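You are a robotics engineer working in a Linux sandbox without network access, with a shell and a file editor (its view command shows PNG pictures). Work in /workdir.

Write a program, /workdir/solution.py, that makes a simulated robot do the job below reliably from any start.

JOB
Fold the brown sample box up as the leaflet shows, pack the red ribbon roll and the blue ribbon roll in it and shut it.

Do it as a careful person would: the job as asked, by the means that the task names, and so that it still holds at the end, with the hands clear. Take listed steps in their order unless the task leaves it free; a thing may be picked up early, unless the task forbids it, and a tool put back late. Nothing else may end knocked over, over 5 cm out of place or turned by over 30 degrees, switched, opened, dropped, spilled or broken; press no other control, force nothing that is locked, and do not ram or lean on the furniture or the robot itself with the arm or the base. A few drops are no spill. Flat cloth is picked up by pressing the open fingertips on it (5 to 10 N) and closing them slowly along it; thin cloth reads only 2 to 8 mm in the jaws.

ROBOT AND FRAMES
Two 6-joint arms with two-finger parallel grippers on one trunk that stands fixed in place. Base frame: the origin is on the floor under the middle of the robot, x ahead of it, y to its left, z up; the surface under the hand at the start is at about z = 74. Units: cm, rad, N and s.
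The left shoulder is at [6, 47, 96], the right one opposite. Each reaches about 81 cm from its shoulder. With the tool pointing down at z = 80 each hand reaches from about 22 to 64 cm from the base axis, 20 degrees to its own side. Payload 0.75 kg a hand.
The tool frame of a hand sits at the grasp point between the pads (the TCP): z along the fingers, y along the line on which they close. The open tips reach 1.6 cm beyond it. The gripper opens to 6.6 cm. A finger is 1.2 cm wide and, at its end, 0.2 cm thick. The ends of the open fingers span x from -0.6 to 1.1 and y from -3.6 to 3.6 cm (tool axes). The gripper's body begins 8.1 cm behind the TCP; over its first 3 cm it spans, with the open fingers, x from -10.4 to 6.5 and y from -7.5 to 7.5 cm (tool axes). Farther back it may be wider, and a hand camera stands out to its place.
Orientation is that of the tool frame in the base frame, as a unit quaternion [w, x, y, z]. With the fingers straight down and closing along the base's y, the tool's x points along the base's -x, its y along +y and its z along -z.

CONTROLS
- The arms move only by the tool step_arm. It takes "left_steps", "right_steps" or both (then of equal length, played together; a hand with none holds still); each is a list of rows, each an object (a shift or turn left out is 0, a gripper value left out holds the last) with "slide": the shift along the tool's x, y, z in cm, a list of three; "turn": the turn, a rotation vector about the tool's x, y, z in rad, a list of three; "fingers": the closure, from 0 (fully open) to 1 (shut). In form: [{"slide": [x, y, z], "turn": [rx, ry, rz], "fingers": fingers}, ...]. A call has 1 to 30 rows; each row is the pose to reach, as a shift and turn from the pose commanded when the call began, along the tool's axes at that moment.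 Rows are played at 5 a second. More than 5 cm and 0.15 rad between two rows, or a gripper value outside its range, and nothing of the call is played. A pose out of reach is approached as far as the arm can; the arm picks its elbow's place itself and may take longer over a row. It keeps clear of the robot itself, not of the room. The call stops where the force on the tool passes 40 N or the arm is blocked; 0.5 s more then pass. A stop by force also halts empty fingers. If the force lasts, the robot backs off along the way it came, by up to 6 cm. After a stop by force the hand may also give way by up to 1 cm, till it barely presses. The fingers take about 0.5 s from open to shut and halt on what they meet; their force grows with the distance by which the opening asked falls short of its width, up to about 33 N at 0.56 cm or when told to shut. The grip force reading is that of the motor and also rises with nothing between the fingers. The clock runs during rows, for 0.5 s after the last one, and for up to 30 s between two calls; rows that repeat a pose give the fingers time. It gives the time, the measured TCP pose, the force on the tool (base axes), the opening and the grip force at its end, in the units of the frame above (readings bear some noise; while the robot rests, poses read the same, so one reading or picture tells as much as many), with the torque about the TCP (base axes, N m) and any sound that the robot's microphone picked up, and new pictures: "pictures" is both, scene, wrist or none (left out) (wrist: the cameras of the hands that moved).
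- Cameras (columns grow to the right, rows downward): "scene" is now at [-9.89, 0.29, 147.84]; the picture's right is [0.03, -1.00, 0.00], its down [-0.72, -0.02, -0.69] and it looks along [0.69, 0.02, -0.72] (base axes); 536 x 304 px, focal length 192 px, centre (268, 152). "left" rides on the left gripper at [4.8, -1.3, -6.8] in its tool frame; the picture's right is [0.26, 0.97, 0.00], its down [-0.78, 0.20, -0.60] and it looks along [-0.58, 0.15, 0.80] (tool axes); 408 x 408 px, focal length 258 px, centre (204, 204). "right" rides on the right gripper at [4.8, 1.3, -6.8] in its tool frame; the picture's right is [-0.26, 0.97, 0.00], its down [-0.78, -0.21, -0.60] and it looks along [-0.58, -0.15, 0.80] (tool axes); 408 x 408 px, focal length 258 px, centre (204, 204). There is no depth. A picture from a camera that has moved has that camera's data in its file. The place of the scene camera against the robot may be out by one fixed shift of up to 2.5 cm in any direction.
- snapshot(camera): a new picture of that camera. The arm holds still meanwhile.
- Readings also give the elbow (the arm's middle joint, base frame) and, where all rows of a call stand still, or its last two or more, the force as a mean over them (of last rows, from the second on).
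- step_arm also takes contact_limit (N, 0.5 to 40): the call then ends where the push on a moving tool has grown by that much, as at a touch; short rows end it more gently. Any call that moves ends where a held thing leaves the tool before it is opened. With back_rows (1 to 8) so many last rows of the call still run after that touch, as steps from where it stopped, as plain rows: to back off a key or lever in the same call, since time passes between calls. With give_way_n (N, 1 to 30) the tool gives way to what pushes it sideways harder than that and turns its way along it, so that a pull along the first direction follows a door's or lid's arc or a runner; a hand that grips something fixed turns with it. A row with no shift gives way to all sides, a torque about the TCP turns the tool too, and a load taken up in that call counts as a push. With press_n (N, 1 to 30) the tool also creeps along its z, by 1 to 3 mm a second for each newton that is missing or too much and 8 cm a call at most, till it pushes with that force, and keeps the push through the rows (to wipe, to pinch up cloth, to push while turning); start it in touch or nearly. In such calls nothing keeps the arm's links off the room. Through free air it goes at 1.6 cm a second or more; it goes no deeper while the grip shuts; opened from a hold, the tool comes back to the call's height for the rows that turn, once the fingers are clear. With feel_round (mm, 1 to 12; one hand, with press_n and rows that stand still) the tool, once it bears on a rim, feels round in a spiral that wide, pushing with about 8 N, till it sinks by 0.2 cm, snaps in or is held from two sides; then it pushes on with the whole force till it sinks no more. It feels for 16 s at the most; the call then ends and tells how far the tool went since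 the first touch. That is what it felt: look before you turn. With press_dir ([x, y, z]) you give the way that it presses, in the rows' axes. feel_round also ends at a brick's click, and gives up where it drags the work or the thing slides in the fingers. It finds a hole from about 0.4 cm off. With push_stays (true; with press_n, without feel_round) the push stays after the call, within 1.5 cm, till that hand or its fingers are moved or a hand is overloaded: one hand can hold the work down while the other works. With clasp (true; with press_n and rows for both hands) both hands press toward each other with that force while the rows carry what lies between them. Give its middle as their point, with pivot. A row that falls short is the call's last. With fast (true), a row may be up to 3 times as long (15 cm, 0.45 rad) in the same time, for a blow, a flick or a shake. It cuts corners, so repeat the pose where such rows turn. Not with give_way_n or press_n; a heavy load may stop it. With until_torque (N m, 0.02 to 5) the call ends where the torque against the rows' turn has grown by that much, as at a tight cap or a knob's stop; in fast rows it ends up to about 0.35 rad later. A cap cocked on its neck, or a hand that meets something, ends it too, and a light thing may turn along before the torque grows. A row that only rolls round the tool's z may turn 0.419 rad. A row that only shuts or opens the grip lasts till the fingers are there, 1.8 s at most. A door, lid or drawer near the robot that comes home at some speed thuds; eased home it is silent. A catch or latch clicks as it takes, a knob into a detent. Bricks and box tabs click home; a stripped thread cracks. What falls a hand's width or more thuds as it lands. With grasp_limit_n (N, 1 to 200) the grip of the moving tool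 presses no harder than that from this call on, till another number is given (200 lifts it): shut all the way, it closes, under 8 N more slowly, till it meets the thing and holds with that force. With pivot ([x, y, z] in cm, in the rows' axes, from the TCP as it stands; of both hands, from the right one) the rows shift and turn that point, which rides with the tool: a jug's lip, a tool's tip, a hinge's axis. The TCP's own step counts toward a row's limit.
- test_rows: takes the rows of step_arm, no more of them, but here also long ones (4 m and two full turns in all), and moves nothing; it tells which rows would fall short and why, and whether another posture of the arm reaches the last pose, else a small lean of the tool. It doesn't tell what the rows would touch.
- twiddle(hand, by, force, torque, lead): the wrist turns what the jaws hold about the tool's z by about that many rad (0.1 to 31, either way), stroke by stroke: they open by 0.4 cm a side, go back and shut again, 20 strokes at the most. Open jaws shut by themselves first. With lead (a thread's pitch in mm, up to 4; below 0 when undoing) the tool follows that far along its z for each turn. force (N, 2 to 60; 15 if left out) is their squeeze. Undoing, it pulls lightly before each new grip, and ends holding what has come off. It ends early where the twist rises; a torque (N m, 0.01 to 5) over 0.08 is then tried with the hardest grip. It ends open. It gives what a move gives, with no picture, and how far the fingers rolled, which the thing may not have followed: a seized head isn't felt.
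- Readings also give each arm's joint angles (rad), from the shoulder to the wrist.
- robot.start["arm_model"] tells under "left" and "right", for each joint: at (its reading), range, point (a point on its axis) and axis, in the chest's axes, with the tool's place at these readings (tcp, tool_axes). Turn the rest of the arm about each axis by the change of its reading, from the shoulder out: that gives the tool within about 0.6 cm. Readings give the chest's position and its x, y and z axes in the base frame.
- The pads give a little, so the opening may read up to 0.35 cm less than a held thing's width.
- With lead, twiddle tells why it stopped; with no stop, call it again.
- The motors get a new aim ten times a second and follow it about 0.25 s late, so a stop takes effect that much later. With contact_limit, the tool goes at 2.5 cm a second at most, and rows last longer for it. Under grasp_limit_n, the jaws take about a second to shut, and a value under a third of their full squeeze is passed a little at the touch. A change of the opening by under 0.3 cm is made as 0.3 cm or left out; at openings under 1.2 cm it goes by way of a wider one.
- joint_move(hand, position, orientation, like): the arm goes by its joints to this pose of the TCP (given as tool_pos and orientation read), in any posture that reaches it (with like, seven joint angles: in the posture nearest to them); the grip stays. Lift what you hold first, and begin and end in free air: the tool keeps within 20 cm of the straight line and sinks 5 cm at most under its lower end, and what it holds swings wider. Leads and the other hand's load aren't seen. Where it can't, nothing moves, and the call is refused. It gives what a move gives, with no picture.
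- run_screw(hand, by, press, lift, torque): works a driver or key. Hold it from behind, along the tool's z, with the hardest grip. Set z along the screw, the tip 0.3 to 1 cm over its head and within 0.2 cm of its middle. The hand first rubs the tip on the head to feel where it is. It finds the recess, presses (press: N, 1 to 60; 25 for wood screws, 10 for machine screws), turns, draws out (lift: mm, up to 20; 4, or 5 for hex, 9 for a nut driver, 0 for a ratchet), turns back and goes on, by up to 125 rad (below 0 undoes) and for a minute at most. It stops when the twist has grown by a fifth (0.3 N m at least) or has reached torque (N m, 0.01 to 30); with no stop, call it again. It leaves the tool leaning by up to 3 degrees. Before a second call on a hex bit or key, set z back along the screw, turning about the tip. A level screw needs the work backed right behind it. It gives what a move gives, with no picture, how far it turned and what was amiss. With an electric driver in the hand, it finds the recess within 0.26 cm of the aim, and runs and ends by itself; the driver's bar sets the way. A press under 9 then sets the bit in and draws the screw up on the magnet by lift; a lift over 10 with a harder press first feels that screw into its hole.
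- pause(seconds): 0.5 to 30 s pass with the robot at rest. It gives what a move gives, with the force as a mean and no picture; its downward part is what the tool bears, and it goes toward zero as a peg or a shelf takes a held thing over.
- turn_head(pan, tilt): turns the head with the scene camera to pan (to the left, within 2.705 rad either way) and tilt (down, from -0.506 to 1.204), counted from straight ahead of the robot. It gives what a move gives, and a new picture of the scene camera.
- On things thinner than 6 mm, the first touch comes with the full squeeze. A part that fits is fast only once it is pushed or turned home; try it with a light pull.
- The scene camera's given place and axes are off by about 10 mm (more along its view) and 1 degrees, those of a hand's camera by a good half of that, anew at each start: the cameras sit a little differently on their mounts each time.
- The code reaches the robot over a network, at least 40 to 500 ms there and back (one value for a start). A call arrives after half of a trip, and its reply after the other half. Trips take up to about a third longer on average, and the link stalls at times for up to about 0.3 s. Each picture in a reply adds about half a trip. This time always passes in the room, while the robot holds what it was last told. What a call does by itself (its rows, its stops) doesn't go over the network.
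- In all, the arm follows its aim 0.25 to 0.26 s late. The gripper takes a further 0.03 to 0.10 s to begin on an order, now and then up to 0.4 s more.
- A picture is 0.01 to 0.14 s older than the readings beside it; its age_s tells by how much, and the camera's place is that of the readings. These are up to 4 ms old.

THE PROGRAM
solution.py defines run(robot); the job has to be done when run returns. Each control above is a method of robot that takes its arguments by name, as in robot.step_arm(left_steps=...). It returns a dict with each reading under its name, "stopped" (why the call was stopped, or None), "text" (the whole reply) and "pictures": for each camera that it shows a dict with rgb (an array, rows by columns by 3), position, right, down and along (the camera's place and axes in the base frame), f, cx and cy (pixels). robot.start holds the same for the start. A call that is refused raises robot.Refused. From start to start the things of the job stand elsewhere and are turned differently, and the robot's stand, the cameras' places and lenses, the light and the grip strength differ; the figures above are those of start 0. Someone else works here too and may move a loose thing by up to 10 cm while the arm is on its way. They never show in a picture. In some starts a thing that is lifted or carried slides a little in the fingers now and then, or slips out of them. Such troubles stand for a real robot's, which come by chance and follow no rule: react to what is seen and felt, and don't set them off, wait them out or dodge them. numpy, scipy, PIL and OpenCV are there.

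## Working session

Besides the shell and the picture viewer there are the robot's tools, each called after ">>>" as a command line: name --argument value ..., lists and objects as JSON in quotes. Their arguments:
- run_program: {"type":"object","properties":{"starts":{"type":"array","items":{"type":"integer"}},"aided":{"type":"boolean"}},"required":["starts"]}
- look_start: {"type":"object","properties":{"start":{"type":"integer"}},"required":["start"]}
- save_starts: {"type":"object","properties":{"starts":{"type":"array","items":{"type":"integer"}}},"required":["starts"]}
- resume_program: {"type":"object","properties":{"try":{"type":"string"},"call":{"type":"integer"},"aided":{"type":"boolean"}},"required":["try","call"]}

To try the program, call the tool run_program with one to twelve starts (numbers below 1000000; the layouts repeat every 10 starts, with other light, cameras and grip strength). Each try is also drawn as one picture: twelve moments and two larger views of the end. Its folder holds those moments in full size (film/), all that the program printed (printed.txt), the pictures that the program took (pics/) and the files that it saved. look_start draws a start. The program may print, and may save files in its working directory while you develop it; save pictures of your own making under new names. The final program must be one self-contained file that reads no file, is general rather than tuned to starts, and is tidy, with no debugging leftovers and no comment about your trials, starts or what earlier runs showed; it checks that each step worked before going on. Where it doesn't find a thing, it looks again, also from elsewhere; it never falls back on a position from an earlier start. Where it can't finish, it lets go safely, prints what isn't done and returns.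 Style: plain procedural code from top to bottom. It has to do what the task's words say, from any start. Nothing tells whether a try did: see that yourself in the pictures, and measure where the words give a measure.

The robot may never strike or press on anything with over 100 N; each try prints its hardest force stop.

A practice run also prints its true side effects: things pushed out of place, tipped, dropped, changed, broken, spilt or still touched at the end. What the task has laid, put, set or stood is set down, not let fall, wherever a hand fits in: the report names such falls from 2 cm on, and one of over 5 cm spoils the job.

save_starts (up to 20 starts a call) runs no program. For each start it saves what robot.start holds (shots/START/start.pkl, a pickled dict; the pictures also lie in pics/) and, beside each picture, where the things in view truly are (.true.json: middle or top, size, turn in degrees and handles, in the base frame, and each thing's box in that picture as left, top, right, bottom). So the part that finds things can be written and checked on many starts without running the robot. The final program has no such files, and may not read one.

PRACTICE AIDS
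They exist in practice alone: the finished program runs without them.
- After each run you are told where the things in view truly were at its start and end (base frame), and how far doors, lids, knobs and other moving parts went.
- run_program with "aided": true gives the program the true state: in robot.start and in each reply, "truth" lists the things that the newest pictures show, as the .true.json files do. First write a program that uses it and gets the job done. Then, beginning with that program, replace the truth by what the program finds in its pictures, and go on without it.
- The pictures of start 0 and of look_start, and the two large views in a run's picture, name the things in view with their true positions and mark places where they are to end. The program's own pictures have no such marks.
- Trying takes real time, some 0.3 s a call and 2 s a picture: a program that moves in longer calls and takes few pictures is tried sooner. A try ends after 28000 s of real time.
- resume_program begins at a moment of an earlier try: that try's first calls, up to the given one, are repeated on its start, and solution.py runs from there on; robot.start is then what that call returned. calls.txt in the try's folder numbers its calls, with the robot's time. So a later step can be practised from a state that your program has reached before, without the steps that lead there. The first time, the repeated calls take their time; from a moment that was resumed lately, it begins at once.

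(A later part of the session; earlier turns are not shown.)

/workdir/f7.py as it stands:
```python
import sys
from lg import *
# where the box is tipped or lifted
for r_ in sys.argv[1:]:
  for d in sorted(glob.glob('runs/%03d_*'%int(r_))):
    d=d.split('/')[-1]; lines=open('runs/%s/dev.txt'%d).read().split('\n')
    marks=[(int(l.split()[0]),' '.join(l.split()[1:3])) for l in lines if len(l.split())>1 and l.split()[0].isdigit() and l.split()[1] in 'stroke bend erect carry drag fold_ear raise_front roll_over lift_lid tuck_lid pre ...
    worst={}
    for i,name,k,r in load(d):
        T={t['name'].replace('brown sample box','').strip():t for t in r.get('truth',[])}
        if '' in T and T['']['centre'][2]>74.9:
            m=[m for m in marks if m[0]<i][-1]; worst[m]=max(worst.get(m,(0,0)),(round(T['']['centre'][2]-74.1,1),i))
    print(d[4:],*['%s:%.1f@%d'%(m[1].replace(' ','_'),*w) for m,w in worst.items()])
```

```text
truly, at the start (base frame, cm): brown sample box middle [41.0, 6.5, 74.1], turned 152.0 degrees; ribbon roll middle [36.6, 31.9, 74.9], turned -87.0 degrees; brown sample box inside top [41.0, 6.4, 74.3], turned 152.0 degrees; ribbon roll middle [45.5, 30.8, 74.9], turned -114.0 degrees; brown sample box right back ear middle [27.2, 1.9, 74.1], turned to 0.0 degrees (shut 90.0, open 0.0); brown sample box back wall middle [36.1, -2.9, 74.1], turned to -0.0 degrees (shut 90.0, open 0.0); brown sample box right side middle [32.1, 11.2, 74.1], turned to -0.0 degrees (shut 90.0, open 0.0); brown sample box right lid wing middle [23.2, -7.9, 74.1], turned to 0.0 degrees (shut 90.0, open 0.0); brown sample box lid middle [31.4, -11.8, 74.1], turned to 0.0 degrees (shut 90.0, open 0.0); brown sample box left back ear middle [45.0, -7.6, 74.1], turned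 to 0.0 degrees (shut 90.0, open 0.0); brown sample box left lid wing middle [39.2, -16.3, 74.1], turned to 0.0 degrees (shut 90.0, open 0.0); brown sample box right front ear middle [37.1, 20.7, 74.1], turned to -0.0 degrees (shut 90.0, open 0.0); brown sample box left side middle [50.0, 1.8, 74.1], turned to -0.0 degrees (shut 90.0, open 0.0); brown sample box lid flap middle [26.8, -20.3, 74.1], turned to 0.0 degrees (shut 90.0, open 0.0); brown sample box front wall middle [46.0, 15.9, 74.1], turned to -0.0 degrees (shut 90.0, open 0.0); brown sample box wall top middle [47.3, 18.4, 74.1], turned to -0.0 degrees (shut 90.0, open 0.0)
truly, at the end (base frame, cm): brown sample box middle [37.2, -0.7, 74.1], turned -177.0 degrees; brown sample box wall top middle [36.8, 7.1, 79.1], turned to 86.5 degrees (shut 90.0, open 0.0); brown sample box front wall middle [36.7, 7.5, 76.6], turned to 89.4 degrees (shut 90.0, open 0.0); brown sample box inner wall middle [36.8, 6.7, 76.7], turned to 92.6 degrees (shut 90.0, open 0.0); brown sample box lid flap middle [36.8, 6.3, 76.9], turned to 86.5 degrees (shut 90.0, open 0.0); brown sample box back wall middle [37.7, -9.0, 76.6], turned to 87.5 degrees (shut 90.0, open 0.0); brown sample box lid middle [37.3, -1.4, 78.9], turned to 93.2 degrees (shut 90.0, open 0.0); brown sample box right side middle [29.6, -1.2, 76.6], turned to 89.3 degrees (shut 90.0, open 0.0); brown sample box left side middle [44.9, -0.2, 76.6], turned to 89.3 degrees (shut 90.0, open 0.0)
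truly, parts that move: brown sample box right back ear turns from 90 (shut) to 0 (open) degrees: 0 at the start, -25.9 to 152.7 on the way, 89.7 at the end; brown sample box back wall turns from 90 (shut) to 0 (open) degrees: -0 at the start, -0.4 to 90.5 on the way, 87.5 at the end; brown sample box right side turns from 90 (shut) to 0 (open) degrees: -0 at the start, -0 to 145.7 on the way, 89.3 at the end; brown sample box right lid wing turns from 90 (shut) to 0 (open) degrees: 0 at the start, 0 to 166.1 on the way, 93.3 at the end; brown sample box lid turns from 90 (shut) to 0 (open) degrees: 0 at the start, -0.5 to 93.2 on the way, 93.2 at the end; brown sample box left back ear turns from 90 (shut) to 0 (open) degrees: 0 at the start, -11.7 to 152.4 on the way, 89.7 at the end; brown sample box left lid wing turns from 90 (shut) to 0 (open) degrees: 0 at the start, 0 to 167.8 on the way, 93.3 at the end; brown sample box right front ear turns from 90 (shut) to 0 (open) degrees: -0 at the start, -26 to 164.1 on the way, 89.6 at the end
The box is folded, packed and shut.

start 309: the program ran to its end; ended at 1769 s after 1147 calls; force stops 1, the hardest at 40 N; side effects: none; picture: runs/086_start309/film.png
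truly, at the start (base frame, cm): brown sample box middle [39.8, 1.7, 74.1], turned 152.0 degrees; ribbon roll middle [46.2, 28.6, 74.9], turned -93.0 degrees; brown sample box inside top [39.7, 1.5, 74.3], turned 152.0 degrees; ribbon roll middle [58.6, 27.9, 74.9], turned -54.0 degrees; brown sample box right back ear middle [25.9, -2.8, 74.1], turned to 0.0 degrees (shut 90.0, open 0.0); brown sample box right side middle [30.9, 6.5, 74.1], turned to -0.0 degrees (shut 90.0, open 0.0); brown sample box back wall middle [34.7, -7.7, 74.1], turned to -0.0 degrees (shut 90.0, open 0.0); brown sample box inner wall middle [47.5, 15.9, 74.1], turned to -0.0 degrees (shut 90.0, open 0.0); brown sample box right front ear middle [36.0, 15.9, 74.1], turned to -0.0 degrees (shut 90.0, open 0.0); brown sample box right lid wing middle [21.8, -12.5, 74.1], turned to 0.0 degrees (shut 90.0, open 0.0); brown sample box wall top middle [46.2, 13.4, 74.1], turned to -0.0 degrees (shut 90.0, open 0.0); brown sample box lid middle [29.9, -16.6, 74.1], turned to 0.0 degrees (shut 90.0, open 0.0); brown sample box front wall middle [44.9, 11.0, 74.1], turned to -0.0 degrees (shut 90.0, open 0.0); brown sample box left back ear middle [43.6, -12.5, 74.1], turned to 0.0 degrees (shut 90.0, open 0.0); brown sample box left side middle [48.7, -3.2, 74.1], turned to -0.0 degrees (shut 90.0, open 0.0); brown sample box left lid wing middle [37.8, -21.2, 74.1], turned to 0.0 degrees (shut 90.0, open 0.0)
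truly, at the end (base frame, cm): brown sample box middle [40.5, -0.8, 74.1], turned 178.0 degrees; brown sample box wall top middle [40.8, 7.0, 79.1], turned to 89.1 degrees (shut 90.0, open 0.0); brown sample box right front ear middle [36.0, 7.2, 76.6], turned to 89.6 degrees (shut 90.0, open 0.0); brown sample box front wall middle [40.8, 7.4, 76.6], turned to 89.5 degrees (shut 90.0, open 0.0); brown sample box inner wall middle [40.8, 6.7, 76.6], turned to 91.1 degrees (shut 90.0, open 0.0); brown sample box lid flap middle [40.8, 6.3, 76.9], turned to 85.6 degrees (shut 90.0, open 0.0); brown sample box right back ear middle [35.2, -8.4, 76.6], turned to 89.4 degrees (shut 90.0, open 0.0); brown sample box back wall middle [40.1, -9.1, 76.6], turned to 87.5 degrees (shut 90.0, open 0.0); brown sample box right side middle [32.8, -0.5, 76.6], turned to 89.3 degrees (shut 90.0, open 0.0); brown sample box lid middle [40.4, -1.5, 79.0], turned to 93.0 degrees (shut 90.0, open 0.0); brown sample box left side middle [48.2, -1.1, 76.6], turned to 89.3 degrees (shut 90.0, open 0.0)
truly, parts that move: brown sample box right back ear turns from 90 (shut) to 0 (open) degrees: 0 at the start, -20 to 153 on the way, 89.4 at the end; brown sample box right side turns from 90 (shut) to 0 (open) degrees: -0 at the start, -0 to 143.5 on the way, 89.3 at the end; brown sample box back wall turns from 90 (shut) to 0 (open) degrees: -0 at the start, -1.2 to 90.5 on the way, 87.5 at the end; brown sample box inner wall turns from 90 (shut) to 0 (open) degrees: -0 at the start, -0.2 to 123 on the way, 91.1 at the end; brown sample box right front ear turns from 90 (shut) to 0 (open) degrees: -0 at the start, -20 to 165.9 on the way, 89.6 at the end; brown sample box right lid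 wing turns from 90 (shut) to 0 (open) degrees: 0 at the start, 0 to 170 on the way, 95.6 at the end; brown sample box wall top turns from 90 (shut) to 0 (open) degrees: -0 at the start, -3.3 to 93.9 on the way, 89.1 at the end; brown sample box lid turns from 90 (shut) to 0 (open) degrees: 0 at the start, -0.5 to 93 on the way, 93 at the end
The box is folded, packed and shut.

start 319: the program ran to its end; ended at 1789 s after 1151 calls; force stops 1, the hardest at 40 N; side effects: none; picture: runs/086_start319/film.png
truly, at the start (base frame, cm): brown sample box middle [39.8, 1.6, 74.1], turned 152.0 degrees; ribbon roll middle [46.2, 28.6, 74.9], turned -93.0 degrees; brown sample box inside top [39.7, 1.5, 74.3], turned 152.0 degrees; ribbon roll middle [58.6, 27.8, 74.9], turned -54.0 degrees; brown sample box right back ear middle [25.9, -2.8, 74.1], turned to 0.0 degrees (shut 90.0, open 0.0); brown sample box right side middle [30.9, 6.5, 74.1], turned to -0.0 degrees (shut 90.0, open 0.0); brown sample box back wall middle [34.7, -7.7, 74.1], turned to -0.0 degrees (shut 90.0, open 0.0); brown sample box right front ear middle [36.0, 15.9, 74.1], turned to -0.0 degrees (shut 90.0, open 0.0); brown sample box right lid wing middle [21.8, -12.5, 74.1], turned to 0.0 degrees (shut 90.0, open 0.0); brown sample box lid middle [29.9, -16.6, 74.1], turned to 0.0 degrees (shut 90.0, open 0.0); brown sample box inner wall middle [47.5, 15.8, 74.1], turned to -0.0 degrees (shut 90.0, open 0.0); brown sample box wall top middle [46.2, 13.4, 74.1], turned to -0.0 degrees (shut 90.0, open 0.0); brown sample box front wall middle [44.9, 11.0, 74.1], turned to -0.0 degrees (shut 90.0, open 0.0); brown sample box left back ear middle [43.6, -12.5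, 74.1], turned to 0.0 degrees (shut 90.0, open 0.0); brown sample box left side middle [48.7, -3.2, 74.1], turned to -0.0 degrees (shut 90.0, open 0.0); brown sample box left lid wing middle [37.7, -21.2, 74.1], turned to 0.0 degrees (shut 90.0, open 0.0)
truly, at the end (base frame, cm): brown sample box middle [40.3, -0.9, 74.1], turned -180.0 degrees; brown sample box wall top middle [40.3, 6.9, 79.1], turned to 89.0 degrees (shut 90.0, open 0.0); brown sample box front wall middle [40.3, 7.3, 76.6], turned to 89.5 degrees (shut 90.0, open 0.0); brown sample box inner wall middle [40.3, 6.6, 76.6], turned to 91.1 degrees (shut 90.0, open 0.0); brown sample box lid flap middle [40.3, 6.1, 77.0], turned to 85.8 degrees (shut 90.0, open 0.0); brown sample box right back ear middle [35.4, -8.8, 76.6], turned to 89.4 degrees (shut 90.0, open 0.0); brown sample box back wall middle [40.4, -9.2, 76.6], turned to 87.5 degrees (shut 90.0, open 0.0); brown sample box right side middle [32.7, -0.9, 76.6], turned to 89.3 degrees (shut 90.0, open 0.0); brown sample box right lid wing middle [33.3, -1.3, 77.1], turned to 94.8 degrees (shut 90.0, open 0.0); brown sample box lid middle [40.3, -1.6, 79.0], turned to 92.8 degrees (shut 90.0, open 0.0); brown sample box left side middle [48.0, -0.9, 76.6], turned to 89.3 degrees (shut 90.0, open 0.0)
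truly, parts that move: brown sample box right back ear turns from 90 (shut) to 0 (open) degrees: 0 at the start, -20 to 153.4 on the way, 89.4 at the end; brown sample box right side turns from 90 (shut) to 0 (open) degrees: -0 at the start, -0 to 143.5 on the way, 89.3 at the end; brown sample box back wall turns from 90 (shut) to 0 (open) degrees: -0 at the start, -0.5 to 90.5 on the way, 87.5 at the end; brown sample box right front ear turns from 90 (shut) to 0 (open) degrees: -0 at the start, -20 to 169.7 on the way, 89.6 at the end; brown sample box right lid wing turns from 90 (shut) to 0 (open) degrees: 0 at the start, 0 to 168.6 on the way, 94.8 at the end; brown sample box lid turns from 90 (shut) to 0 (open) degrees: 0 at the start, -1.3 to 92.8 on the way, 92.8 at the end; brown sample box inner wall turns from 90 (shut) to 0 (open) degrees: -0 at the start, -0.1 to 124.3 on the way, 91.1 at the end; brown sample box wall top turns from 90 (shut) to 0 (open) degrees: -0 at the start, -3.8 to 93.8 on the way, 89 at the end
The box is folded, packed and shut.
```

```bash
cd /workdir && ls && cat mk.sh && wc -l lib.py motion.py box.py see.py look.py steps.py front.py lid.py pack.py main.py && python f7.py 86 2>&1 | tail -30; grep -l UPSET runs/086_*/dev.txt
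```

```text
an.py
ba.py
box.py
cal.py
ch.py
charts
cs.py
dev.py
dev.txt
dv.py
e1.py
e2.py
e3.py
e4.py
e5.py
e6.py
e7.py
e8.py
ed.py
f1.py
f10.py
f11.py
f2.pkl
f2.py
f3.py
f4.pkl
f4.py
f5.py
f6.py
f7.py
f8.py
f9.py
fing.py
fm.py
front.py
hook.py
k1.py
lg.py
lg2.py
lib.py
lid.py
look.py
look_r85.txt
m1.py
m2.py
m3.py
m4.py
m5.py
m6.py
m7.py
main.py
map_84_159.png
map_85_169.png
maps.png
maps_a.png
mk.sh
mock.py
mont.py
motion.py
o1.py
o2.py
o3.py
o4.py
o5.py
o6.py
o7.py
off.py
old
pack.py
pics
rr.py
runs
rv.py
s1.py
s2.py
s3.py
s4.py
s5.py
see.py
shots
sol_study.py
solution.py
st1.txt
st2.txt
start0
steps.py
study.py
t1.py
t2.py
t3.py
t4.py
t5.py
t6.py
t7.py
top.py
top2.py
top3.py
tpl.pkl
tru.py
un.py
v
v1.py
v2.py
v3.py
v4.py
v5.py
v6.py
v7.py
v8.py
vw.py
x1.py
x2.py
x3.py
x4.py
x5.py
x6.py
x7.py
#!/bin/sh
cat lib.py motion.py box.py see.py look.py steps.py front.py lid.py pack.py main.py hook.py $1 > solution.py && python -c "import ast;ast.parse(open('solution.py').read())"
  169 lib.py
  188 motion.py
  106 box.py
  291 see.py
  328 look.py
  331 steps.py
  272 front.py
  234 lid.py
  122 pack.py
  130 main.py
 2171 total
start169
start300
start301
start302 drag_[-3.:1.1@98
start303
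start304
start305
start306
start307 stroke_right:1.3@354
start308
start309
start319
runs/086_start169/dev.txt
runs/086_start300/dev.txt
runs/086_start301/dev.txt
runs/086_start302/dev.txt
runs/086_start303/dev.txt
runs/086_start304/dev.txt
runs/086_start305/dev.txt
runs/086_start306/dev.txt
runs/086_start307/dev.txt
runs/086_start308/dev.txt
runs/086_start309/dev.txt
runs/086_start319/dev.txt
```

```bash
cd /workdir && grep UPSET runs/086_*/dev.txt | cut -c1-250 | head -40; cat lib.py motion.py box.py
```

```text
runs/086_start169/dev.txt:249 UPSET in stroke ['stroke:1391', 'nudge:281', 'play:262']
runs/086_start169/dev.txt:661 UPSET in roll_over ['ease_off:1650', 'lift:297', 'goto:230']
runs/086_start169/dev.txt:1208 UPSET in move_roll ['g:2231', 'move_roll:1990']
runs/086_start300/dev.txt:903 UPSET in stroke ['stroke:1391', 'nudge:281', 'play:262']
runs/086_start301/dev.txt:136 UPSET in stroke ['slide:305', 'nudge:281', 'play:262']
runs/086_start301/dev.txt:152 UPSET in stroke ['slide:305', 'nudge:281', 'play:262']
runs/086_start301/dev.txt:329 UPSET in stroke ['trace:1359', 'nudge:281', 'play:262']
runs/086_start301/dev.txt:639 UPSET in roll_over ['g:2231', 'roll_over:1662']
runs/086_start301/dev.txt:1177 UPSET in move_roll ['g:2231', 'move_roll:1990']
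runs/086_start302/dev.txt:274 UPSET in stroke ['stroke:1391', 'nudge:281', 'play:262']
runs/086_start302/dev.txt:314 UPSET in bend ['trace:1359', 'nudge:281', 'play:262']
runs/086_start303/dev.txt:82 UPSET in stroke ['stroke:1391', 'nudge:281', 'play:262']
runs/086_start303/dev.txt:178 UPSET in stroke ['slide:305', 'nudge:281', 'play:262']
runs/086_start304/dev.txt:255 UPSET in stroke ['stroke:1391', 'nudge:281', 'play:262']
runs/086_start304/dev.txt:306 UPSET in stroke ['stroke:1391', 'nudge:281', 'play:262']
runs/086_start304/dev.txt:1083 UPSET in move_roll ['g:2231', 'move_roll:1990']
runs/086_start305/dev.txt:143 UPSET in stroke ['slide:305', 'nudge:281', 'play:262']
runs/086_start305/dev.txt:264 UPSET in stroke ['slide:305', 'nudge:281', 'play:262']
runs/086_start305/dev.txt:329 UPSET in bend ['trace:1359', 'nudge:281', 'play:262']
runs/086_start306/dev.txt:246 UPSET in stroke ['stroke:1391', 'nudge:281', 'play:262']
runs/086_start306/dev.txt:272 UPSET in stroke ['stroke:1391', 'nudge:281', 'play:262']
runs/086_start307/dev.txt:115 UPSET in stroke ['stroke:1391', 'nudge:281', 'play:262']
runs/086_start307/dev.txt:135 UPSET in stroke ['slide:305', 'nudge:281', 'play:262']
runs/086_start307/dev.txt:215 UPSET in stroke ['stroke:1391', 'nudge:281', 'play:262']
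runs/086_start307/dev.txt:252 UPSET in stroke ['slide:305', 'nudge:281', 'play:262']
runs/086_start307/dev.txt:292 UPSET in stroke ['stroke:1391', 'nudge:281', 'play:262']
runs/086_start307/dev.txt:725 UPSET in roll_over ['g:2231', 'roll_over:1662']
runs/086_start307/dev.txt:1170 UPSET in lift_lid ['strive:2263', 'strive:329', 'play:262']
runs/086_start308/dev.txt:262 UPSET in bend ['trace:1359', 'nudge:281', 'play:262']
runs/086_start309/dev.txt:245 UPSET in stroke ['stroke:1391', 'nudge:281', 'play:262']
runs/086_start319/dev.txt:813 UPSET in stroke ['stroke:1391', 'nudge:281', 'play:262']
import re
from itertools import islice
from types import SimpleNamespace

import cv2
import numpy as np
from scipy.ndimage import distance_transform_edt
from scipy.spatial.transform import Rotation

HANDS = ('left', 'right')
OTHER = {'left': 'right', 'right': 'left'}
MIRROR = {'left': -1, 'right': 1}
TABLE = 74.0
DECK = 18., 83.                         # front and top of the robot's own deck
CHART = 90, 140                         # extent of the maps of the table
HEADROOM = 40                           # and their height over it
UP = np.array([0., 0., 1.])
TIP = np.array([.39, 0., 1.6])          # midway between the fingertips, tool frame
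FULL_GAP = 6.6
SAG = np.radians([.3, .16, .17, .3, .3, 0])         # give of each joint per N m
DRAG = np.radians([.22, .75, .55, .3, .3, .35])     # lag of each joint from friction
S = SimpleNamespace()                   # what is known of robot and work


class GiveUp(Exception):
    """The job can't be finished."""


class Upset(Exception):
    """A piece of work has to be broken off: a thing was moved, a place is out of reach, or a force stopped the hand."""


# ---------------------------------------------------------------- geometry

def vec(*a):
    return np.array(a, float)


def unit(v):
    return v / np.linalg.norm(v)


def rot(v):
    return cv2.Rodrigues(np.asarray(v, float))[0]


def rotvec(R):
    return Rotation.from_matrix(R).as_rotvec()


def about(axis, degrees):
    return rot(np.asarray(axis, float) * np.radians(degrees))


def rz(a):
    c, s = np.cos(a), np.sin(a)
    return np.array([[c, -s, 0], [s, c, 0], [0, 0, 1]])


def ry(a):
    c, s = np.cos(a), np.sin(a)
    return np.array([[c, 0, s], [0, 1, 0], [-s, 0, c]])


def frame(z, y):
    """Tool orientation with the fingers along z, closing along y."""
    z = unit(np.asarray(z, float))
    y = unit(y - z * (y @ z))
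    return np.array([np.cross(y, z), y, z]).T


# ---------------------------------------------------------------- arm model

def read_arm(model):
    point, at = np.array(model['point']), model['at']
    upper, fore = point[3] - point[1], point[5] - point[3]
    radial = np.cross(model['axis'][1], UP)
    return SimpleNamespace(
        shoulder=point[1] + np.round(S.now['chest position']),
        upper=np.linalg.norm(upper), fore=np.linalg.norm(fore),
        hand=np.linalg.norm(model['tcp'] - point[5]),
        bend=np.arctan2(upper @ radial, upper[2]) - at[1],
        limits=np.delete(model['range'], 2, 0), offset=np.zeros(6), gap=FULL_GAP)


def chain(h, q):
    """TCP, orientation, and a point on each joint's axis with that axis."""
    arm, s = S.arm[h], MIRROR[h]
    waist = rz(s * q[0])
    fore = waist @ ry(q[1] + q[2])
    rolled = fore @ rz(s * q[3])
    R = rolled @ ry(q[4]) @ rz(s * q[5])
    elbow = arm.shoulder + arm.upper * (waist @ ry(q[1] + arm.bend))[:, 2]
    wrist = elbow + arm.fore * fore[:, 2]
    points = np.array([arm.shoulder, arm.shoulder, elbow, wrist, wrist, wrist])
    axes = np.array([s * UP, waist[:, 1], waist[:, 1], s * fore[:, 2], rolled[:, 1], s * R[:, 2]])
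    return wrist + arm.hand * R[:, 2], R, points, axes


def solve(h, tip, R):
    """Joint angles that put the fingertips there, or None if too far."""
    arm, s = S.arm[h], MIRROR[h]
    w = tip - R @ TIP - arm.hand * R[:, 2] - arm.shoulder
    d = np.linalg.norm(w)
    if not 8 < d < arm.upper + arm.fore:
        return None
    azimuth, line = np.arctan2(w[1], w[0]), np.arccos(w[2] / d)
    a1 = line - np.arccos((d * d + arm.upper ** 2 - arm.fore ** 2) / (2 * d * arm.upper))
    a2 = line + np.arccos((d * d + arm.fore ** 2 - arm.upper ** 2) / (2 * d * arm.fore))
    m = (rz(azimuth) @ ry(a2)).T @ R
    return vec(s * azimuth, a1 - arm.bend, a2 - a1 + arm.bend, s * np.arctan2(m[1, 2], m[0, 2]),
               np.arccos(np.clip(m[2, 2], -1, 1)), s * np.arctan2(m[2, 1], -m[2, 0]))


def ease(h, q):
    """How far (rad) the posture is from a joint's end, a stretched elbow or a straight wrist."""
    if q is None:
        return -1.
    low, high = S.arm[h].limits.T
    return min((q - low).min(), (high - q).min(), (q[2] - .3) / 2, q[4] - .2)


def weight_torque(h, q):
    p, R, points, axes = chain(h, q)
    masses = ((.8, .3 * points[1] + .7 * points[2], 1), (.32, .75 * points[2] + .25 * points[3], 2),
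              (.41, .22 * points[2] + .78 * points[3], 3), (.12, points[4], 4),
              (.55, p - 11 * R[:, 2] - 1.5 * R[:, 0], 5))
    torque = np.zeros(6)
    for mass, centre, last in masses:
        moment = np.cross(centre - points[:last + 1], -.0981 * mass * UP)
        torque[:last + 1] += (moment * axes[:last + 1]).sum(1)
    return torque


def hand_balls(gap):
    """The hand as balls (x, y, z, radius) in the tool frame."""
    balls = [(0, y, -9.8, 1.9) for y in (-6, -4, -2, 0, 2, 4, 6)]
    balls += [(0, 0, z, 3.3) for z in (-13, -16.5, -20)]
    balls += [(-4.5, 0, -12, 2.6), (-7.7, 0, -11, 3), (2.5, 0, -9.5, 2.2), (4.8, 0, -8.2, 2.5)]
    for s in (-1, 1):
        balls += [(x, s * (gap / 2 + y), z, r) for x, y, z, r in
                  ((.3, .5, -.2, 1), (.15, .8, -2, 1.55), (-.8, 1.3, -4.2, 1.6), (.8, 1.3, -4.2, 1.6),
                   (-1.4, 1.7, -6.8, 1.9), (1.1, 1.7, -6.8, 1.9))]
    return np.array(balls, float)


def arm_balls(h, q, gap):
    p, R, points, _ = chain(h, q)
    hand = hand_balls(gap)
    hand[:, :3] = hand[:, :3] @ R.T + p
    fore = [(*(points[3] + k * (points[2] - points[3])), 3) for k in (.15, .3, .45, .6)]
    return np.vstack([hand, fore])


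def ball_gap(a, b):
    return (np.linalg.norm(a[:, None, :3] - b[None, :, :3], axis=2) - a[:, None, 3] - b[None, :, 3]).min()


def mapped(chart, points):
    """A map of the table or of the room over it, one cell to the cm, read at these points."""
    cells = np.atleast_2d(points)[:, :chart.ndim] + (0, CHART[1] // 2, -TABLE)[:chart.ndim]
    return chart[tuple(np.clip(np.round(cells), 0, np.subtract(chart.shape, 1)).astype(int).T)]


def room_gap(balls):
    """Clearance of a hand from what stands on the table and, fingers aside, from the table and the robot's deck."""
    body = balls[balls[:, 3] > 1.85]
    deck = np.hypot(np.maximum(body[:, 0] - DECK[0], 0), np.maximum(body[:, 2] - DECK[1], 0))
    return min((np.minimum(body[:, 2] - TABLE, deck) - body[:, 3]).min(), (mapped(S.elbow_room, balls) - balls[:, 3]).min())


# ---------------------------------------------------------------- moving

def call(name, **arguments):
    reply = getattr(S.robot, name)(**arguments)
    if 't' in reply:
        S.now = reply
    S.clicks += str(reply.get('heard')).count('click')
    return reply


def joints(h):
    return np.delete(S.now[h + '_joint angles'], 2)


def tips(h):
    """Where the fingertips are, and how the hand is turned."""
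    p, R = chain(h, joints(h) + S.arm[h].offset)[:2]
    return p + R @ TIP, R


def gap(h):
    return S.now[h + '_finger_gap']


def take_stock(h):
    """Start afresh from the measured pose."""
    arm = S.arm[h]
    arm.q, arm.lag, arm.pose = joints(h), np.zeros(6), tips(h)
    arm.sent, arm.lead = chain(h, arm.q)[:2], np.zeros(3)


def command(h, tip, R):
    """The pose to ask for so that the soft arm gets its fingertips there."""
    arm = S.arm[h]
    q = solve(h, tip, R)
    if q is None:
        raise Upset
    q = q - arm.offset
    arm.lag = np.clip(arm.lag + (q - arm.q) / .002, -1, 1)
    arm.q, arm.pose = q, (tip, R)
    return chain(h, q - SAG * weight_torque(h, q) + DRAG * arm.lag)[:2]


def goto(h, tip, R):
    """A move by the joints through free air."""
    arm = S.arm[h]
    first, sent = joints(h), command(h, tip, R)
    arm.lead = np.zeros(3)
    try:
        reply = call('joint_move', hand=h, position=sent[0].tolist(), like=np.insert(arm.q, 2, 0).tolist(),
                     orientation=np.roll(Rotation.from_matrix(sent[1]).as_quat(), 1).tolist())
    except S.robot.Refused:
        steps = np.linspace(first, arm.q, int(np.abs(arm.q - first).max() / .1) + 2)[1:-1]
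        play(h, between(arm.sent, [chain(h, q)[:2] for q in steps] + [sent], 4, 8), None, 1)
        return
    arm.sent = sent
    if reply['stopped']:
        take_stock(h)
        raise Upset


def between(start, way, step, degrees):
    poses, (p0, R0) = [], start
    for p, R in way:
        turn = rotvec(R0.T @ R)
        n = int(max(np.linalg.norm(p - p0) / step, np.degrees(np.linalg.norm(turn)) / degrees) + .999) or 1
        poses += [(p0 + (p - p0) * k / n, R0 @ rot(turn * k / n)) for k in range(1, n + 1)]
        p0, R0 = p, R
    return poses


def play(h, poses, gaps, hold, press=0, **options):
    """Send commanded poses as rows."""
    arm = S.arm[h]
    gaps = np.broadcast_to(arm.gap if gaps is None else gaps, len(poses))
    rows = list(zip(poses, gaps))
    rows += rows[-1:] * hold
    while rows:
        (p0, R0), part = arm.sent, rows[:30]
        steps = [{'slide': (R0.T @ (p - p0)).tolist(), 'turn': rotvec(R0.T @ R).tolist(),
                  'fingers': float(np.clip(1 - g / FULL_GAP, 0, 1))} for (p, R), g in part]
        if press:
            options.update(press_n=float(press), press_dir=(tips(h)[1].T @ -UP).tolist())
        stopped = call('step_arm', **{h + '_steps': steps}, **options)['stopped'] or ''
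        row = re.search(r'row (\d+)', stopped)
        done = min(max(int(row[1]), 1), len(part)) if row else len(part)
        arm.sent, arm.gap = part[done - 1]
        rows = rows[done:]
        if stopped and 'left the tool' not in stopped:
            take_stock(h)
            raise Upset
        if stopped and not press:       # the robot has given up its aim for the measured pose
            aim, arm.sent = arm.sent, chain(h, joints(h))[:2]
            rows = [(pose, arm.gap) for pose in between(arm.sent, [aim], 1, 5)] + rows


def follow(h, way, step=3., degrees=6., gaps=None, hold=0, **options):
    """Take the fingertips through these poses."""
    poses = [command(h, *pose) for pose in between(S.arm[h].pose, way, step, degrees)]
    play(h, poses, gaps, hold, **options)


def nudge(h, way=None, press=0, gaps=None, hold=0, **options):
    """Rows counted from the last aim, for work in touch; with press the force sets the height."""
    arm = S.arm[h]
    (tip0, R0), (p0, sent) = arm.pose, arm.sent
    way = way or [arm.pose]
    poses = [(p0 + sent @ R0.T @ (tip - tip0 - (R - R0) @ TIP), sent @ R0.T @ R) for tip, R in way]
    arm.pose = way[-1]
    play(h, poses, gaps, hold, press, **options)


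def swung(pose, point, axis, degrees):
    turn = about(axis, degrees)
    return point + turn @ (pose[0] - point), turn @ pose[1]


def swing(h, point, axis, degrees, step):
    n = int(abs(degrees) / step + .999) or 1
    return [swung(S.arm[h].pose, point, axis, degrees * k / n) for k in range(1, n + 1)]


def lift(h, rise, gaps=None):
    tip, R = S.arm[h].pose
    nudge(h, between((tip, R), [(tip + rise * UP, R)], 1.5, 6), gaps=gaps)
    goto(h, *tips(h))


def drifting(poses, shift):
    return [(p + shift * (k + 1) / len(poses), R) for k, (p, R) in enumerate(poses)]


def slide(h, shift, press, rows=4, **options):
    nudge(h, drifting([S.arm[h].pose] * rows, shift), press, **options)


def give(h):
    """How far the soft arm has to be drawn in for each newton that it presses down with, to keep its place."""
    return .05 * unit((S.arm[h].shoulder - tips(h)[0]) * (1, 1, 0))


def bear_down(h, force):
    """Touch down and press, without shoving the work away."""
    back = give(h)
    nudge(h, press=6, hold=7)
    steps = int((force - 6) / 9 + .999)
    for k in range(1, steps + 1):
        slide(h, back * (force - 6) / steps, 6 + (force - 6) * k / steps, 3, hold=1)


def strive(h, tip, R, opening=0., tries=1, most=4., **options):
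    """Move against a resistance: the aim is led on by as much as the soft arm stays behind.
    Returns how far short the fingertips end."""
    arm = S.arm[h]
    for _ in range(tries):
        part = between(arm.pose, [(tip + arm.lead, R)], .6, 4)
        gaps = np.linspace(arm.gap, opening, len(part) + 1)[1:]
        play(h, [command(h, *pose) for pose in part], gaps, 0, **options)
        short = tip - tips(h)[0]
        arm.lead = arm.lead + short - np.clip(short, -.25, .25)
        arm.lead *= most / max(most, np.linalg.norm(arm.lead))
        if np.linalg.norm(short) < .5:
            break
    return np.linalg.norm(short)


def withdraw():
    """Let go and draw both hands back from the work, last the one that holds it down."""
    hands, S.busy, S.hold = sorted(HANDS, key=S.busy.__contains__), set(), None
    for h in hands:
        for _ in range(2):
            take_stock(h)
            tip, R = tips(h)
            if tip[2] > TABLE + 21:
                break
            try:
                if h == S.laden:
                    nudge(h, press=4, hold=29)
                    S.laden, tip = None, tips(h)[0]
                    take_stock(h)
                nudge(h, gaps=min(gap(h) + 1.5, FULL_GAP), hold=2)
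                back = tip - 4 * R[:, 2] + UP
                follow(h, [(back, R), (back + 6 * UP, R)], 1.2)
                break
            except Upset:
                pass


# ---------------------------------------------------------------- the box

def mirrored(half):
    return half + [(-x, y) for x, y in half[::-1]]


def make_panels():
    """The blank: x across, y towards the lid. Each panel has a parent, a point on its crease,
    the way it sticks out from there, and an outline."""
    panels = {
        'floor': (None, (0, 0), (0, 0), mirrored([(7.6, -8.15), (7.6, 8.15)])),
        'front wall': ('floor', (0, -8.15), (0, -1), mirrored([(7.7, -13.1), (7.7, -8.15)])),
        'wall top': ('front wall', (0, -13.1), (0, -1), mirrored([(7.45, -13.75), (7.45, -13.1)])),
        'inner wall': ('wall top', (0, -13.75), (0, -1), mirrored([(7.1, -18.5), (7.39, -13.75)])),
        'back wall': ('floor', (0, 8.15), (0, 1), mirrored([(7.7, 8.15), (7.7, 13.05)])),
        'lid': ('back wall', (0, 13.05), (0, 1), mirrored([(7.3, 13.05), (7.3, 28.3)])),
        'lid flap': ('lid', (0, 28.3), (0, 1), mirrored([(6.82, 28.3), (5.55, 32.69)]))}
    for name, s in (('right', 1), ('left', -1)):
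        side = name + ' side'
        for key, parent, crease, out, outline in (
                (side, 'floor', (7.6, 0), (1, 0), [(7.6, -7.85), (12.6, -7.85), (12.6, 7.85), (7.6, 7.85)]),
                (name + ' front ear', side, (10.15, -7.85), (0, -1),
                 [(7.9, -13.83), (11.41, -13.83), (12.4, -11.83), (12.4, -7.85), (7.9, -7.85)]),
                (name + ' back ear', side, (10.15, 7.85), (0, 1),
                 [(7.9, 7.85), (12.4, 7.85), (12.4, 11.58), (11.41, 13.58), (7.9, 13.58)]),
                (name + ' lid wing', 'lid', (7.3, 22.3), (1, 0),
                 [(7.3, 13.6), (8.2, 14.1), (9, 14.68), (10, 15.9), (11.32, 18.31), (11.32, 26.3), (7.3, 27.9)])):
            panels[key] = (parent, (s * crease[0], crease[1]), (s * out[0], out[1]),
                           [(s * x, y) for x, y in outline][::s])
    for name, (parent, crease, out, outline) in panels.items():
        crease, out = vec(*crease, CARD / 2), vec(*out, 0)
        outline = np.array([(x, y, CARD / 2) for x, y in outline])
        panels[name] = SimpleNamespace(parent=parent, crease=crease, out=out, axis=np.cross(out, UP),
                                       outline=outline, width=((outline - crease) @ out).max())
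    return panels


CARD = .3
ROLL_WIDTH, ROLL_HEIGHT = 5.6, 1.9
COLOURS = 'red', 'blue'
SIDES = {1: 'right', -1: 'left'}
PANELS = make_panels()


def panel_frames(place, angles):
    """Turn and shift that take each panel from the flat blank to where it is."""
    frames = {'floor': (rz(place[2]), vec(place[0], place[1], TABLE))}
    for name, panel in PANELS.items():
        if panel.parent:
            R, p = frames[panel.parent]
            fold = about(panel.axis, angles[name])
            frames[name] = R @ fold, p + R @ (panel.crease - fold @ panel.crease)
    return frames


def at(x, y, z=0.):
    """A point given in the box's own axes."""
    return rz(S.place[2]) @ vec(x, y, z) + vec(S.place[0], S.place[1], TABLE)


def way(x, y, z=0.):
    return rz(S.place[2]) @ vec(x, y, z)


def in_box(point):
    """A place on the table in the box's own axes."""
    return (rz(S.place[2]).T @ vec(*(point[:2] - S.place[:2]), 0))[:2]


def crease_of(name):
    """Middle of a panel's crease, its outward way when unfolded, and its axis."""
    panel = PANELS[name]
    R, p = panel_frames(S.place, S.angles)[panel.parent]
    return p + R @ panel.crease, R @ panel.out, R @ panel.axis


def work_balls(without=()):
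    """Raised card edges and loose rolls, as balls."""
    points = []
    for name, (R, p) in panel_frames(S.place, S.angles).items():
        if name not in without:
            corners = PANELS[name].outline @ R.T + p
            for a, b in zip(corners, np.roll(corners, 1, 0)):
                points += list(np.linspace(a, b, int(np.linalg.norm(b - a) / 2) + 2))
    balls = [(*p, .2) for p in points if p[2] > TABLE + .8]
    return np.array(balls + [(*p, TABLE, 3.2) for p in S.rolls.values()] + [(0, 0, 0, 0)])


def comfort(h, poses, opening, obstacles, other=None):
    """The least margin (cm, or tenths of a rad) along these poses."""
    least, last = 9., None
    for pose in poses:
        q = solve(h, *pose)
        least = min(least, 10 * ease(h, q))
        if least < 0:
            return least
        if last is not None and np.abs(q - last).max() > 1.6:
            return -1.
        last = q
        balls = arm_balls(h, q, opening)
        least = min(least, room_gap(balls), ball_gap(balls[balls[:, 3] > 1.85], obstacles))
        if other is not None:
            least = min(least, ball_gap(balls, other) - .4)
    return least
```

```bash
cd /workdir && cat see.py
```

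```text
# ---------------------------------------------------------------- matching the box to pictures
# The box's state is one vector: x, y, turn, then the angle of each crease. The cameras' errors are
# another: turn and shift of the scene camera, then turn, shift and joint offsets for each hand.

HINGES = list(PANELS)[1:]
CAMERAS = {'scene': slice(0, 6), 'left': slice(6, 18), 'right': slice(18, 30)}
ERROR_SPREAD = np.array([.02] * 3 + [2.] * 3 + ([.01] * 3 + [.4] * 3 + [.015] * 3 + [.03, .03, .05]) * 2)
WARM = .22          # log of red over blue, halfway from the table to the card


def make_rim():
    """Points along all edges of the panels: the panel's number, the point, and the ways along and out."""
    rim = []
    for k, (name, panel) in enumerate(PANELS.items()):
        for a, b in zip(panel.outline, np.roll(panel.outline, -1, 0)):
            n = int(np.linalg.norm(b - a) / .9) or 1
            for point in np.linspace(a, b, 2 * n + 1)[1::2]:
                tab = name == 'inner wall' and point[1] < -18.4 and 2.5 < abs(point[0]) < 5.9
                rim.append((k, point - (0, .28 * tab, 0), unit(b - a), np.cross(unit(b - a), UP)))
    return [np.array(column) for column in zip(*rim)]


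RIM_PANEL, RIM_POINT, RIM_ALONG, RIM_OUT = make_rim()
CORNERS = np.array([np.pad(p.outline, ((0, 7 - len(p.outline)), (0, 0)), 'edge') for p in PANELS.values()])
SPANS = np.roll(CORNERS, -1, 1) - CORNERS
FENCES = np.dstack([-SPANS[..., 1], SPANS[..., 0], np.cross(CORNERS, SPANS)[..., 2]])


def box_state():
    return np.r_[S.place, [S.angles[name] for name in HINGES]]


def stacked_frames(state):
    R, p = zip(*panel_frames(state[:3], dict(zip(HINGES, state[3:]))).values())
    return np.array(R), np.array(p)


def eye(view, errors=None):
    """A camera's axes and place, corrected."""
    e = (S.errors if errors is None else errors)[CAMERAS[view.camera]]
    if view.camera == 'scene':
        return view.R @ rot(e[:3]), view.p + e[3:]
    tcp, R = chain(view.camera, view.q + e[6:])[:2]
    return R @ view.R @ rot(e[:3]), tcp + R @ (view.p + e[3:6])


def pixels(view, seen):
    """Where points given in the camera's axes show."""
    return view.centre + view.f * seen[..., :2] / np.maximum(seen[..., 2:], 1)


def project(view, points):
    return pixels(view, (points - view.eye[1]) @ view.eye[0])


def ground(view, uv, height=0.):
    """The points at this height over the table that show at these pixels."""
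    ray = np.insert((uv - view.centre) / view.f, 2, 1, -1) @ view.eye[0].T
    return view.eye[1] + ray * (TABLE + height - view.eye[1][2]) / np.minimum(ray[..., 2:], -.01)


def sample(image, uv):
    uv = uv.astype(np.float32)
    return cv2.remap(image, uv[..., 0], uv[..., 1], cv2.INTER_LINEAR)


def robot_mask(view, shape):
    mask = np.zeros(shape, np.uint8)
    for h in HANDS:
        q = joints(h) + S.arm[h].offset
        points = chain(h, q)[2]
        upper = np.c_[np.linspace(points[2], points[1], 9), np.full(9, 4.)]
        fore = np.c_[np.linspace(points[2], points[3], 9), np.full(9, 3.5)]
        balls = np.vstack([arm_balls(h, q, gap(h)), upper, fore])
        seen = (balls[:, :3] - view.eye[1]) @ view.eye[0]
        for uv, depth, radius in zip(pixels(view, seen), seen[:, 2], balls[:, 3]):
            if depth > radius + 1.5:
                cv2.circle(mask, (int(uv[0]), int(uv[1])), int(view.f * radius / depth), 1, -1)
    return mask > 0


def table_colour(colours, last):
    """These pixels show mostly table and card. Whatever the colour cast, the card is warmer by the same step."""
    lit = colours[colours[:, 1] > min(85, .6 * np.percentile(colours[:, 1], 90))]
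    warmth = np.log(lit[:, 0] / lit[:, 2])
    casts = np.linspace(-.5, .7, 61)
    table, card = (np.sqrt((np.abs(warmth[::7, None] - casts - step) < .07).mean(0)) for step in (0, 2 * WARM))
    cast = casts[np.argmax(table + card - .3 * np.abs(casts - np.log(last[0] / last[2])))]
    grey = lit[np.abs(warmth - cast) < .15]
    return np.median(grey, 0) if len(grey) > 500 else last


def digest(camera, shot):
    """A picture with the table made grey: where it shows card, where surely none, and its edges."""
    view = SimpleNamespace(camera=camera, f=shot['f'], centre=vec(shot['cx'], shot['cy']) - .5,
                           R=np.array([shot['right'], shot['down'], shot['along']]).T, p=vec(*shot['position']))
    if camera != 'scene':
        view.q = joints(camera)
        tcp, R = chain(camera, view.q)[:2]
        view.R, view.p = R.T @ view.R, R.T @ (view.p - tcp)
    view.eye = eye(view)
    rgb = cv2.GaussianBlur(shot['rgb'].astype(np.float32), (0, 0), .6) + 4
    grid = np.dstack(np.mgrid[:rgb.shape[0], :rgb.shape[1]][::-1])
    view.hidden = hidden = robot_mask(view, rgb.shape[:2]) | (ground(view, grid, DECK[1] - TABLE)[..., 0] < DECK[0] + 1)
    spots = ground(view, grid)
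    near = ~hidden & (np.hypot(spots[..., 0] - 45, spots[..., 1] / 2) < 24)
    if near.sum() > 500:
        S.white[camera] = table_colour(rgb[near], S.white[camera])
    view.rgb = rgb = rgb / S.white[camera]
    view.warm = np.log(rgb[..., 0] / rgb[..., 2])
    yellow = np.log(rgb[..., 1] / rgb[..., 2]) - .57 * view.warm
    card = (view.warm > WARM) & (np.abs(yellow) < .06 + .15 * view.warm) & (rgb[..., 0] > .27)
    clear = (np.abs(view.warm) <= WARM) & (rgb[..., 1] > .38)
    view.card = (card * 1. - clear).astype(np.float32) * ~hidden
    view.stray = cv2.dilate(((rgb[..., 0] < .2) | hidden).astype(np.float32), np.ones((5, 5)))
    shade = np.log(rgb[..., 1])
    gx, gy = (cv2.Sobel(shade, -1, *d, scale=.125) for d in ((1, 0), (0, 1)))
    view.edges = cv2.GaussianBlur(np.dstack([gx * gx, 2 * gx * gy, gy * gy]), (0, 0), .8)
    view.scale = view.f / np.linalg.norm(view.eye[1] - vec(42, 0, TABLE))
    return view


def picture(camera):
    return digest(camera, call('snapshot', camera=camera)['pictures'][camera])


def silhouette(view, frames):
    R, p = frames
    mask = np.zeros(view.card.shape, np.uint8)
    for corners in project(view, CORNERS @ R.transpose(0, 2, 1) + p[:, None]):
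        cv2.fillConvexPoly(mask, (16 * corners).astype(np.int32), 1, shift=4)
    return mask


def nearest_hits(rays, R, p):
    """The panel that each ray meets first and at what multiple of the ray; all in the camera's axes."""
    local, origin = rays @ R, -np.einsum('ki,kij->kj', p, R)
    t = (CARD / 2 - origin[:, 2:]) / (local[..., 2] + 1e-9)
    hits = origin[:, None] + t[..., None] * local
    hits[..., 2] = 1
    t[(t < 0) | ((FENCES @ hits.transpose(0, 2, 1)).min(1) < -1e-6)] = np.inf
    return t.argmin(0), t.min(0)


def visible_edges(view, frames):
    """The edge points that should show: against the table, or against card that faces another way."""
    R, p = view.eye[0].T @ frames[0], (frames[1] - view.eye[1]) @ view.eye[0]
    own = R[RIM_PANEL]
    point, along, out = (np.einsum('nij,nj->ni', own, v) for v in (RIM_POINT, RIM_ALONG, RIM_OUT))
    point += p[RIM_PANEL]
    far = np.linalg.norm(point, axis=1)
    across = np.cross(point, along)
    length = np.linalg.norm(across, axis=1) + 1e-9
    across *= (np.sign((across * out).sum(1)) / length)[:, None]
    face = np.sign((across * own[..., 2]).sum(1)) * CARD / 2
    panel, t = nearest_hits(np.vstack([point + .5 * across, point - .02 * across]), R, p)
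    beyond, (depth, before) = panel[:len(point)], (t.reshape(2, -1) - 1) * far
    normal = across[:, :2] / (np.linalg.norm(across[:, :2], axis=1, keepdims=True) + 1e-9)
    outer = np.isinf(depth)
    inner = ~outer & (depth > -.8) & (np.abs((R[beyond, :, 2] * own[..., 2]).sum(1)) < .87)
    shown = (outer | inner) & (before > -.5) & (point[:, 2] > 5)
    face *= outer
    uv = pixels(view, point + face[:, None] * own[..., 2])
    return SimpleNamespace(panel=RIM_PANEL[shown], point=(RIM_POINT + face[:, None] * UP)[shown], uv=uv[shown],
                           normal=normal[shown], outer=outer[shown], length=(length / far)[shown])


def edge_strength(view, uv, normal):
    x, y = normal[..., 0], normal[..., 1]
    energy = (sample(view.edges, uv) * np.stack([x * x, x * y, y * y], -1)).sum(-1)
    return np.sqrt(np.maximum(energy, 0))


def agreement(views, state):
    """How well a state fits the pictures, in square cm of card."""
    frames, total = stacked_frames(state), 0
    for view in views:
        total += cv2.sumElems(view.card * silhouette(view, frames))[0] / view.scale ** 2
        edges = visible_edges(view, frames)
        if len(edges.uv):
            strength = np.minimum(edge_strength(view, edges.uv[None], edges.normal[None])[0] / .06, 1) - .45
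            seen = (sample(view.stray, edges.uv[None])[0] < .5) * np.abs(sample(view.card, edges.uv[None])[0])
            total += (strength * seen * edges.length)[~edges.outer].sum()
    return total


def align(view, state):
    """The shift in the picture at which the box's outline fits best, and how well."""
    mask = silhouette(view, stacked_frames(state))
    x, y, w, h = cv2.boundingRect(mask)
    if w * h == 0:
        return 0, np.zeros(2)
    reach = 50
    field = np.pad(view.card, reach)[y:y + h + 2 * reach, x:x + w + 2 * reach]
    fits = cv2.matchTemplate(field, mask[y:y + h, x:x + w].astype(np.float32), cv2.TM_CCORR)
    _, best, _, where = cv2.minMaxLoc(fits)
    return best, vec(*where) - reach


def measure_edges(view, frames, reach, shift):
    """For each edge point, the nearest such edge in the picture."""
    edges = visible_edges(view, frames)
    if not len(edges.uv):
        return edges
    steps = np.arange(-reach - 2.5, reach + 2.6, .5)
    uv = edges.uv[:, None] + shift + edges.normal[:, None] * steps[:, None]
    warm, card = sample(view.warm, uv) - WARM, sample(view.card, uv)
    strength = edge_strength(view, uv, edges.normal[:, None])
    before, here, after = strength[:, 4:-6], strength[:, 5:-5], strength[:, 6:-4]
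    crossing = (warm[:, 5:-5] > 0) & (warm[:, 6:-4] <= 0) & (card[:, 2:-8] > .5) & (card[:, 10:] < -.5)
    peak = ((here > before) & (here >= after) & (here > np.maximum(.03, .6 * here.max(1, keepdims=True)))
            & (sample(view.stray, uv)[:, 5:-5] < .5) & (card[:, :-10] + card[:, 10:] > .5))
    outer = edges.outer[:, None]
    part = np.where(outer, warm[:, 5:-5] / (warm[:, 5:-5] - warm[:, 6:-4] + 1e-9),
                    (before - after) / 2 / (before - 2 * here + after - 1e-9))
    offsets = np.where(np.where(outer, crossing, peak), steps[5:-5] + .5 * part, np.inf)
    offset = offsets[np.arange(len(offsets)), np.abs(offsets).argmin(1)]
    found = np.isfinite(offset)
    edges.uv = edges.uv + shift + edges.normal * np.where(found, offset, 0)[:, None]
    return SimpleNamespace(**{key: value[found] for key, value in vars(edges).items()})


def improve(residuals, z):
    """One Gauss-Newton step, and the weight that the data give the result."""
    now = residuals(z)
    slopes = np.array([residuals(z + step) - now for step in 1e-4 * np.eye(len(z))]).T / 1e-4
    return z - np.linalg.lstsq(slopes, now, rcond=None)[0], slopes.T @ slopes


def refine(views, state, spread, reaches, calibrating=False, shifts=None):
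    """Least squares on the edges. Returns the state and the median miss in pixels."""
    free, first, old = spread > 0, state, S.errors
    count, z = free.sum(), np.zeros(free.sum() + calibrating * len(old))

    def unpack(z):
        state = first.copy()
        state[free] += z[:count] * spread[free]
        return state, old + z[count:] * ERROR_SPREAD if calibrating else old

    def misses(z):
        state, errors = unpack(z)
        R, p = stacked_frames(state)
        for view, edges in found:
            axes, place = eye(view, errors) if calibrating else view.eye
            points = np.einsum('nij,nj->ni', R[edges.panel], edges.point) + p[edges.panel]
            yield ((pixels(view, (points - place) @ axes) - edges.uv) * edges.normal).sum(1)

    def residuals(z):
        prior = S.known @ z[count:] if calibrating else []
        return np.concatenate([z[:count], prior, weights * np.concatenate(list(misses(z)))])

    for reach in reaches:
        state, S.errors = unpack(z)
        found = []
        for k, view in enumerate(views):
            view.eye = eye(view)
            found.append((view, measure_edges(view, stacked_frames(state), max(2, round(reach * view.scale)),
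                                              shifts[k] if shifts else 0)))
        shifts = None
        if not any(len(edges.uv) for _, edges in found):
            return state, np.inf
        trust = np.concatenate([np.where(e.outer, 1, .5) * e.length / (.6 + .15 * v.scale) for v, e in found])
        width = np.concatenate([np.full(len(e.uv), .3 + reach * v.scale / 4) for v, e in found])
        for _ in range(3):
            miss = np.concatenate(list(misses(z)))
            weights = trust / np.sqrt(1 + (miss / (width + np.median(np.abs(miss)))) ** 2)
            z, weight = improve(residuals, z)
    state, S.errors = unpack(z)
    for view in views:
        view.eye = eye(view)
    covariance = np.linalg.inv(weight)
    if calibrating:
        S.known = np.linalg.cholesky(np.linalg.inv(covariance[count:, count:])).T
    return state, np.median(np.abs(miss))


def search(view, state, turns):
    """The best place for the box, far and wide, in one picture."""
    best, choice = -np.inf, state
    for turn in turns:
        trial = state.copy()
        trial[2] += np.radians(turn)
        for _ in range(3):
            score, shift = align(view, trial)
            middle = vec(*trial[:2], TABLE)
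            trial[:2] = ground(view, project(view, middle) + shift)[:2]
        if score > best:
            best, choice = score, trial
    return choice
```

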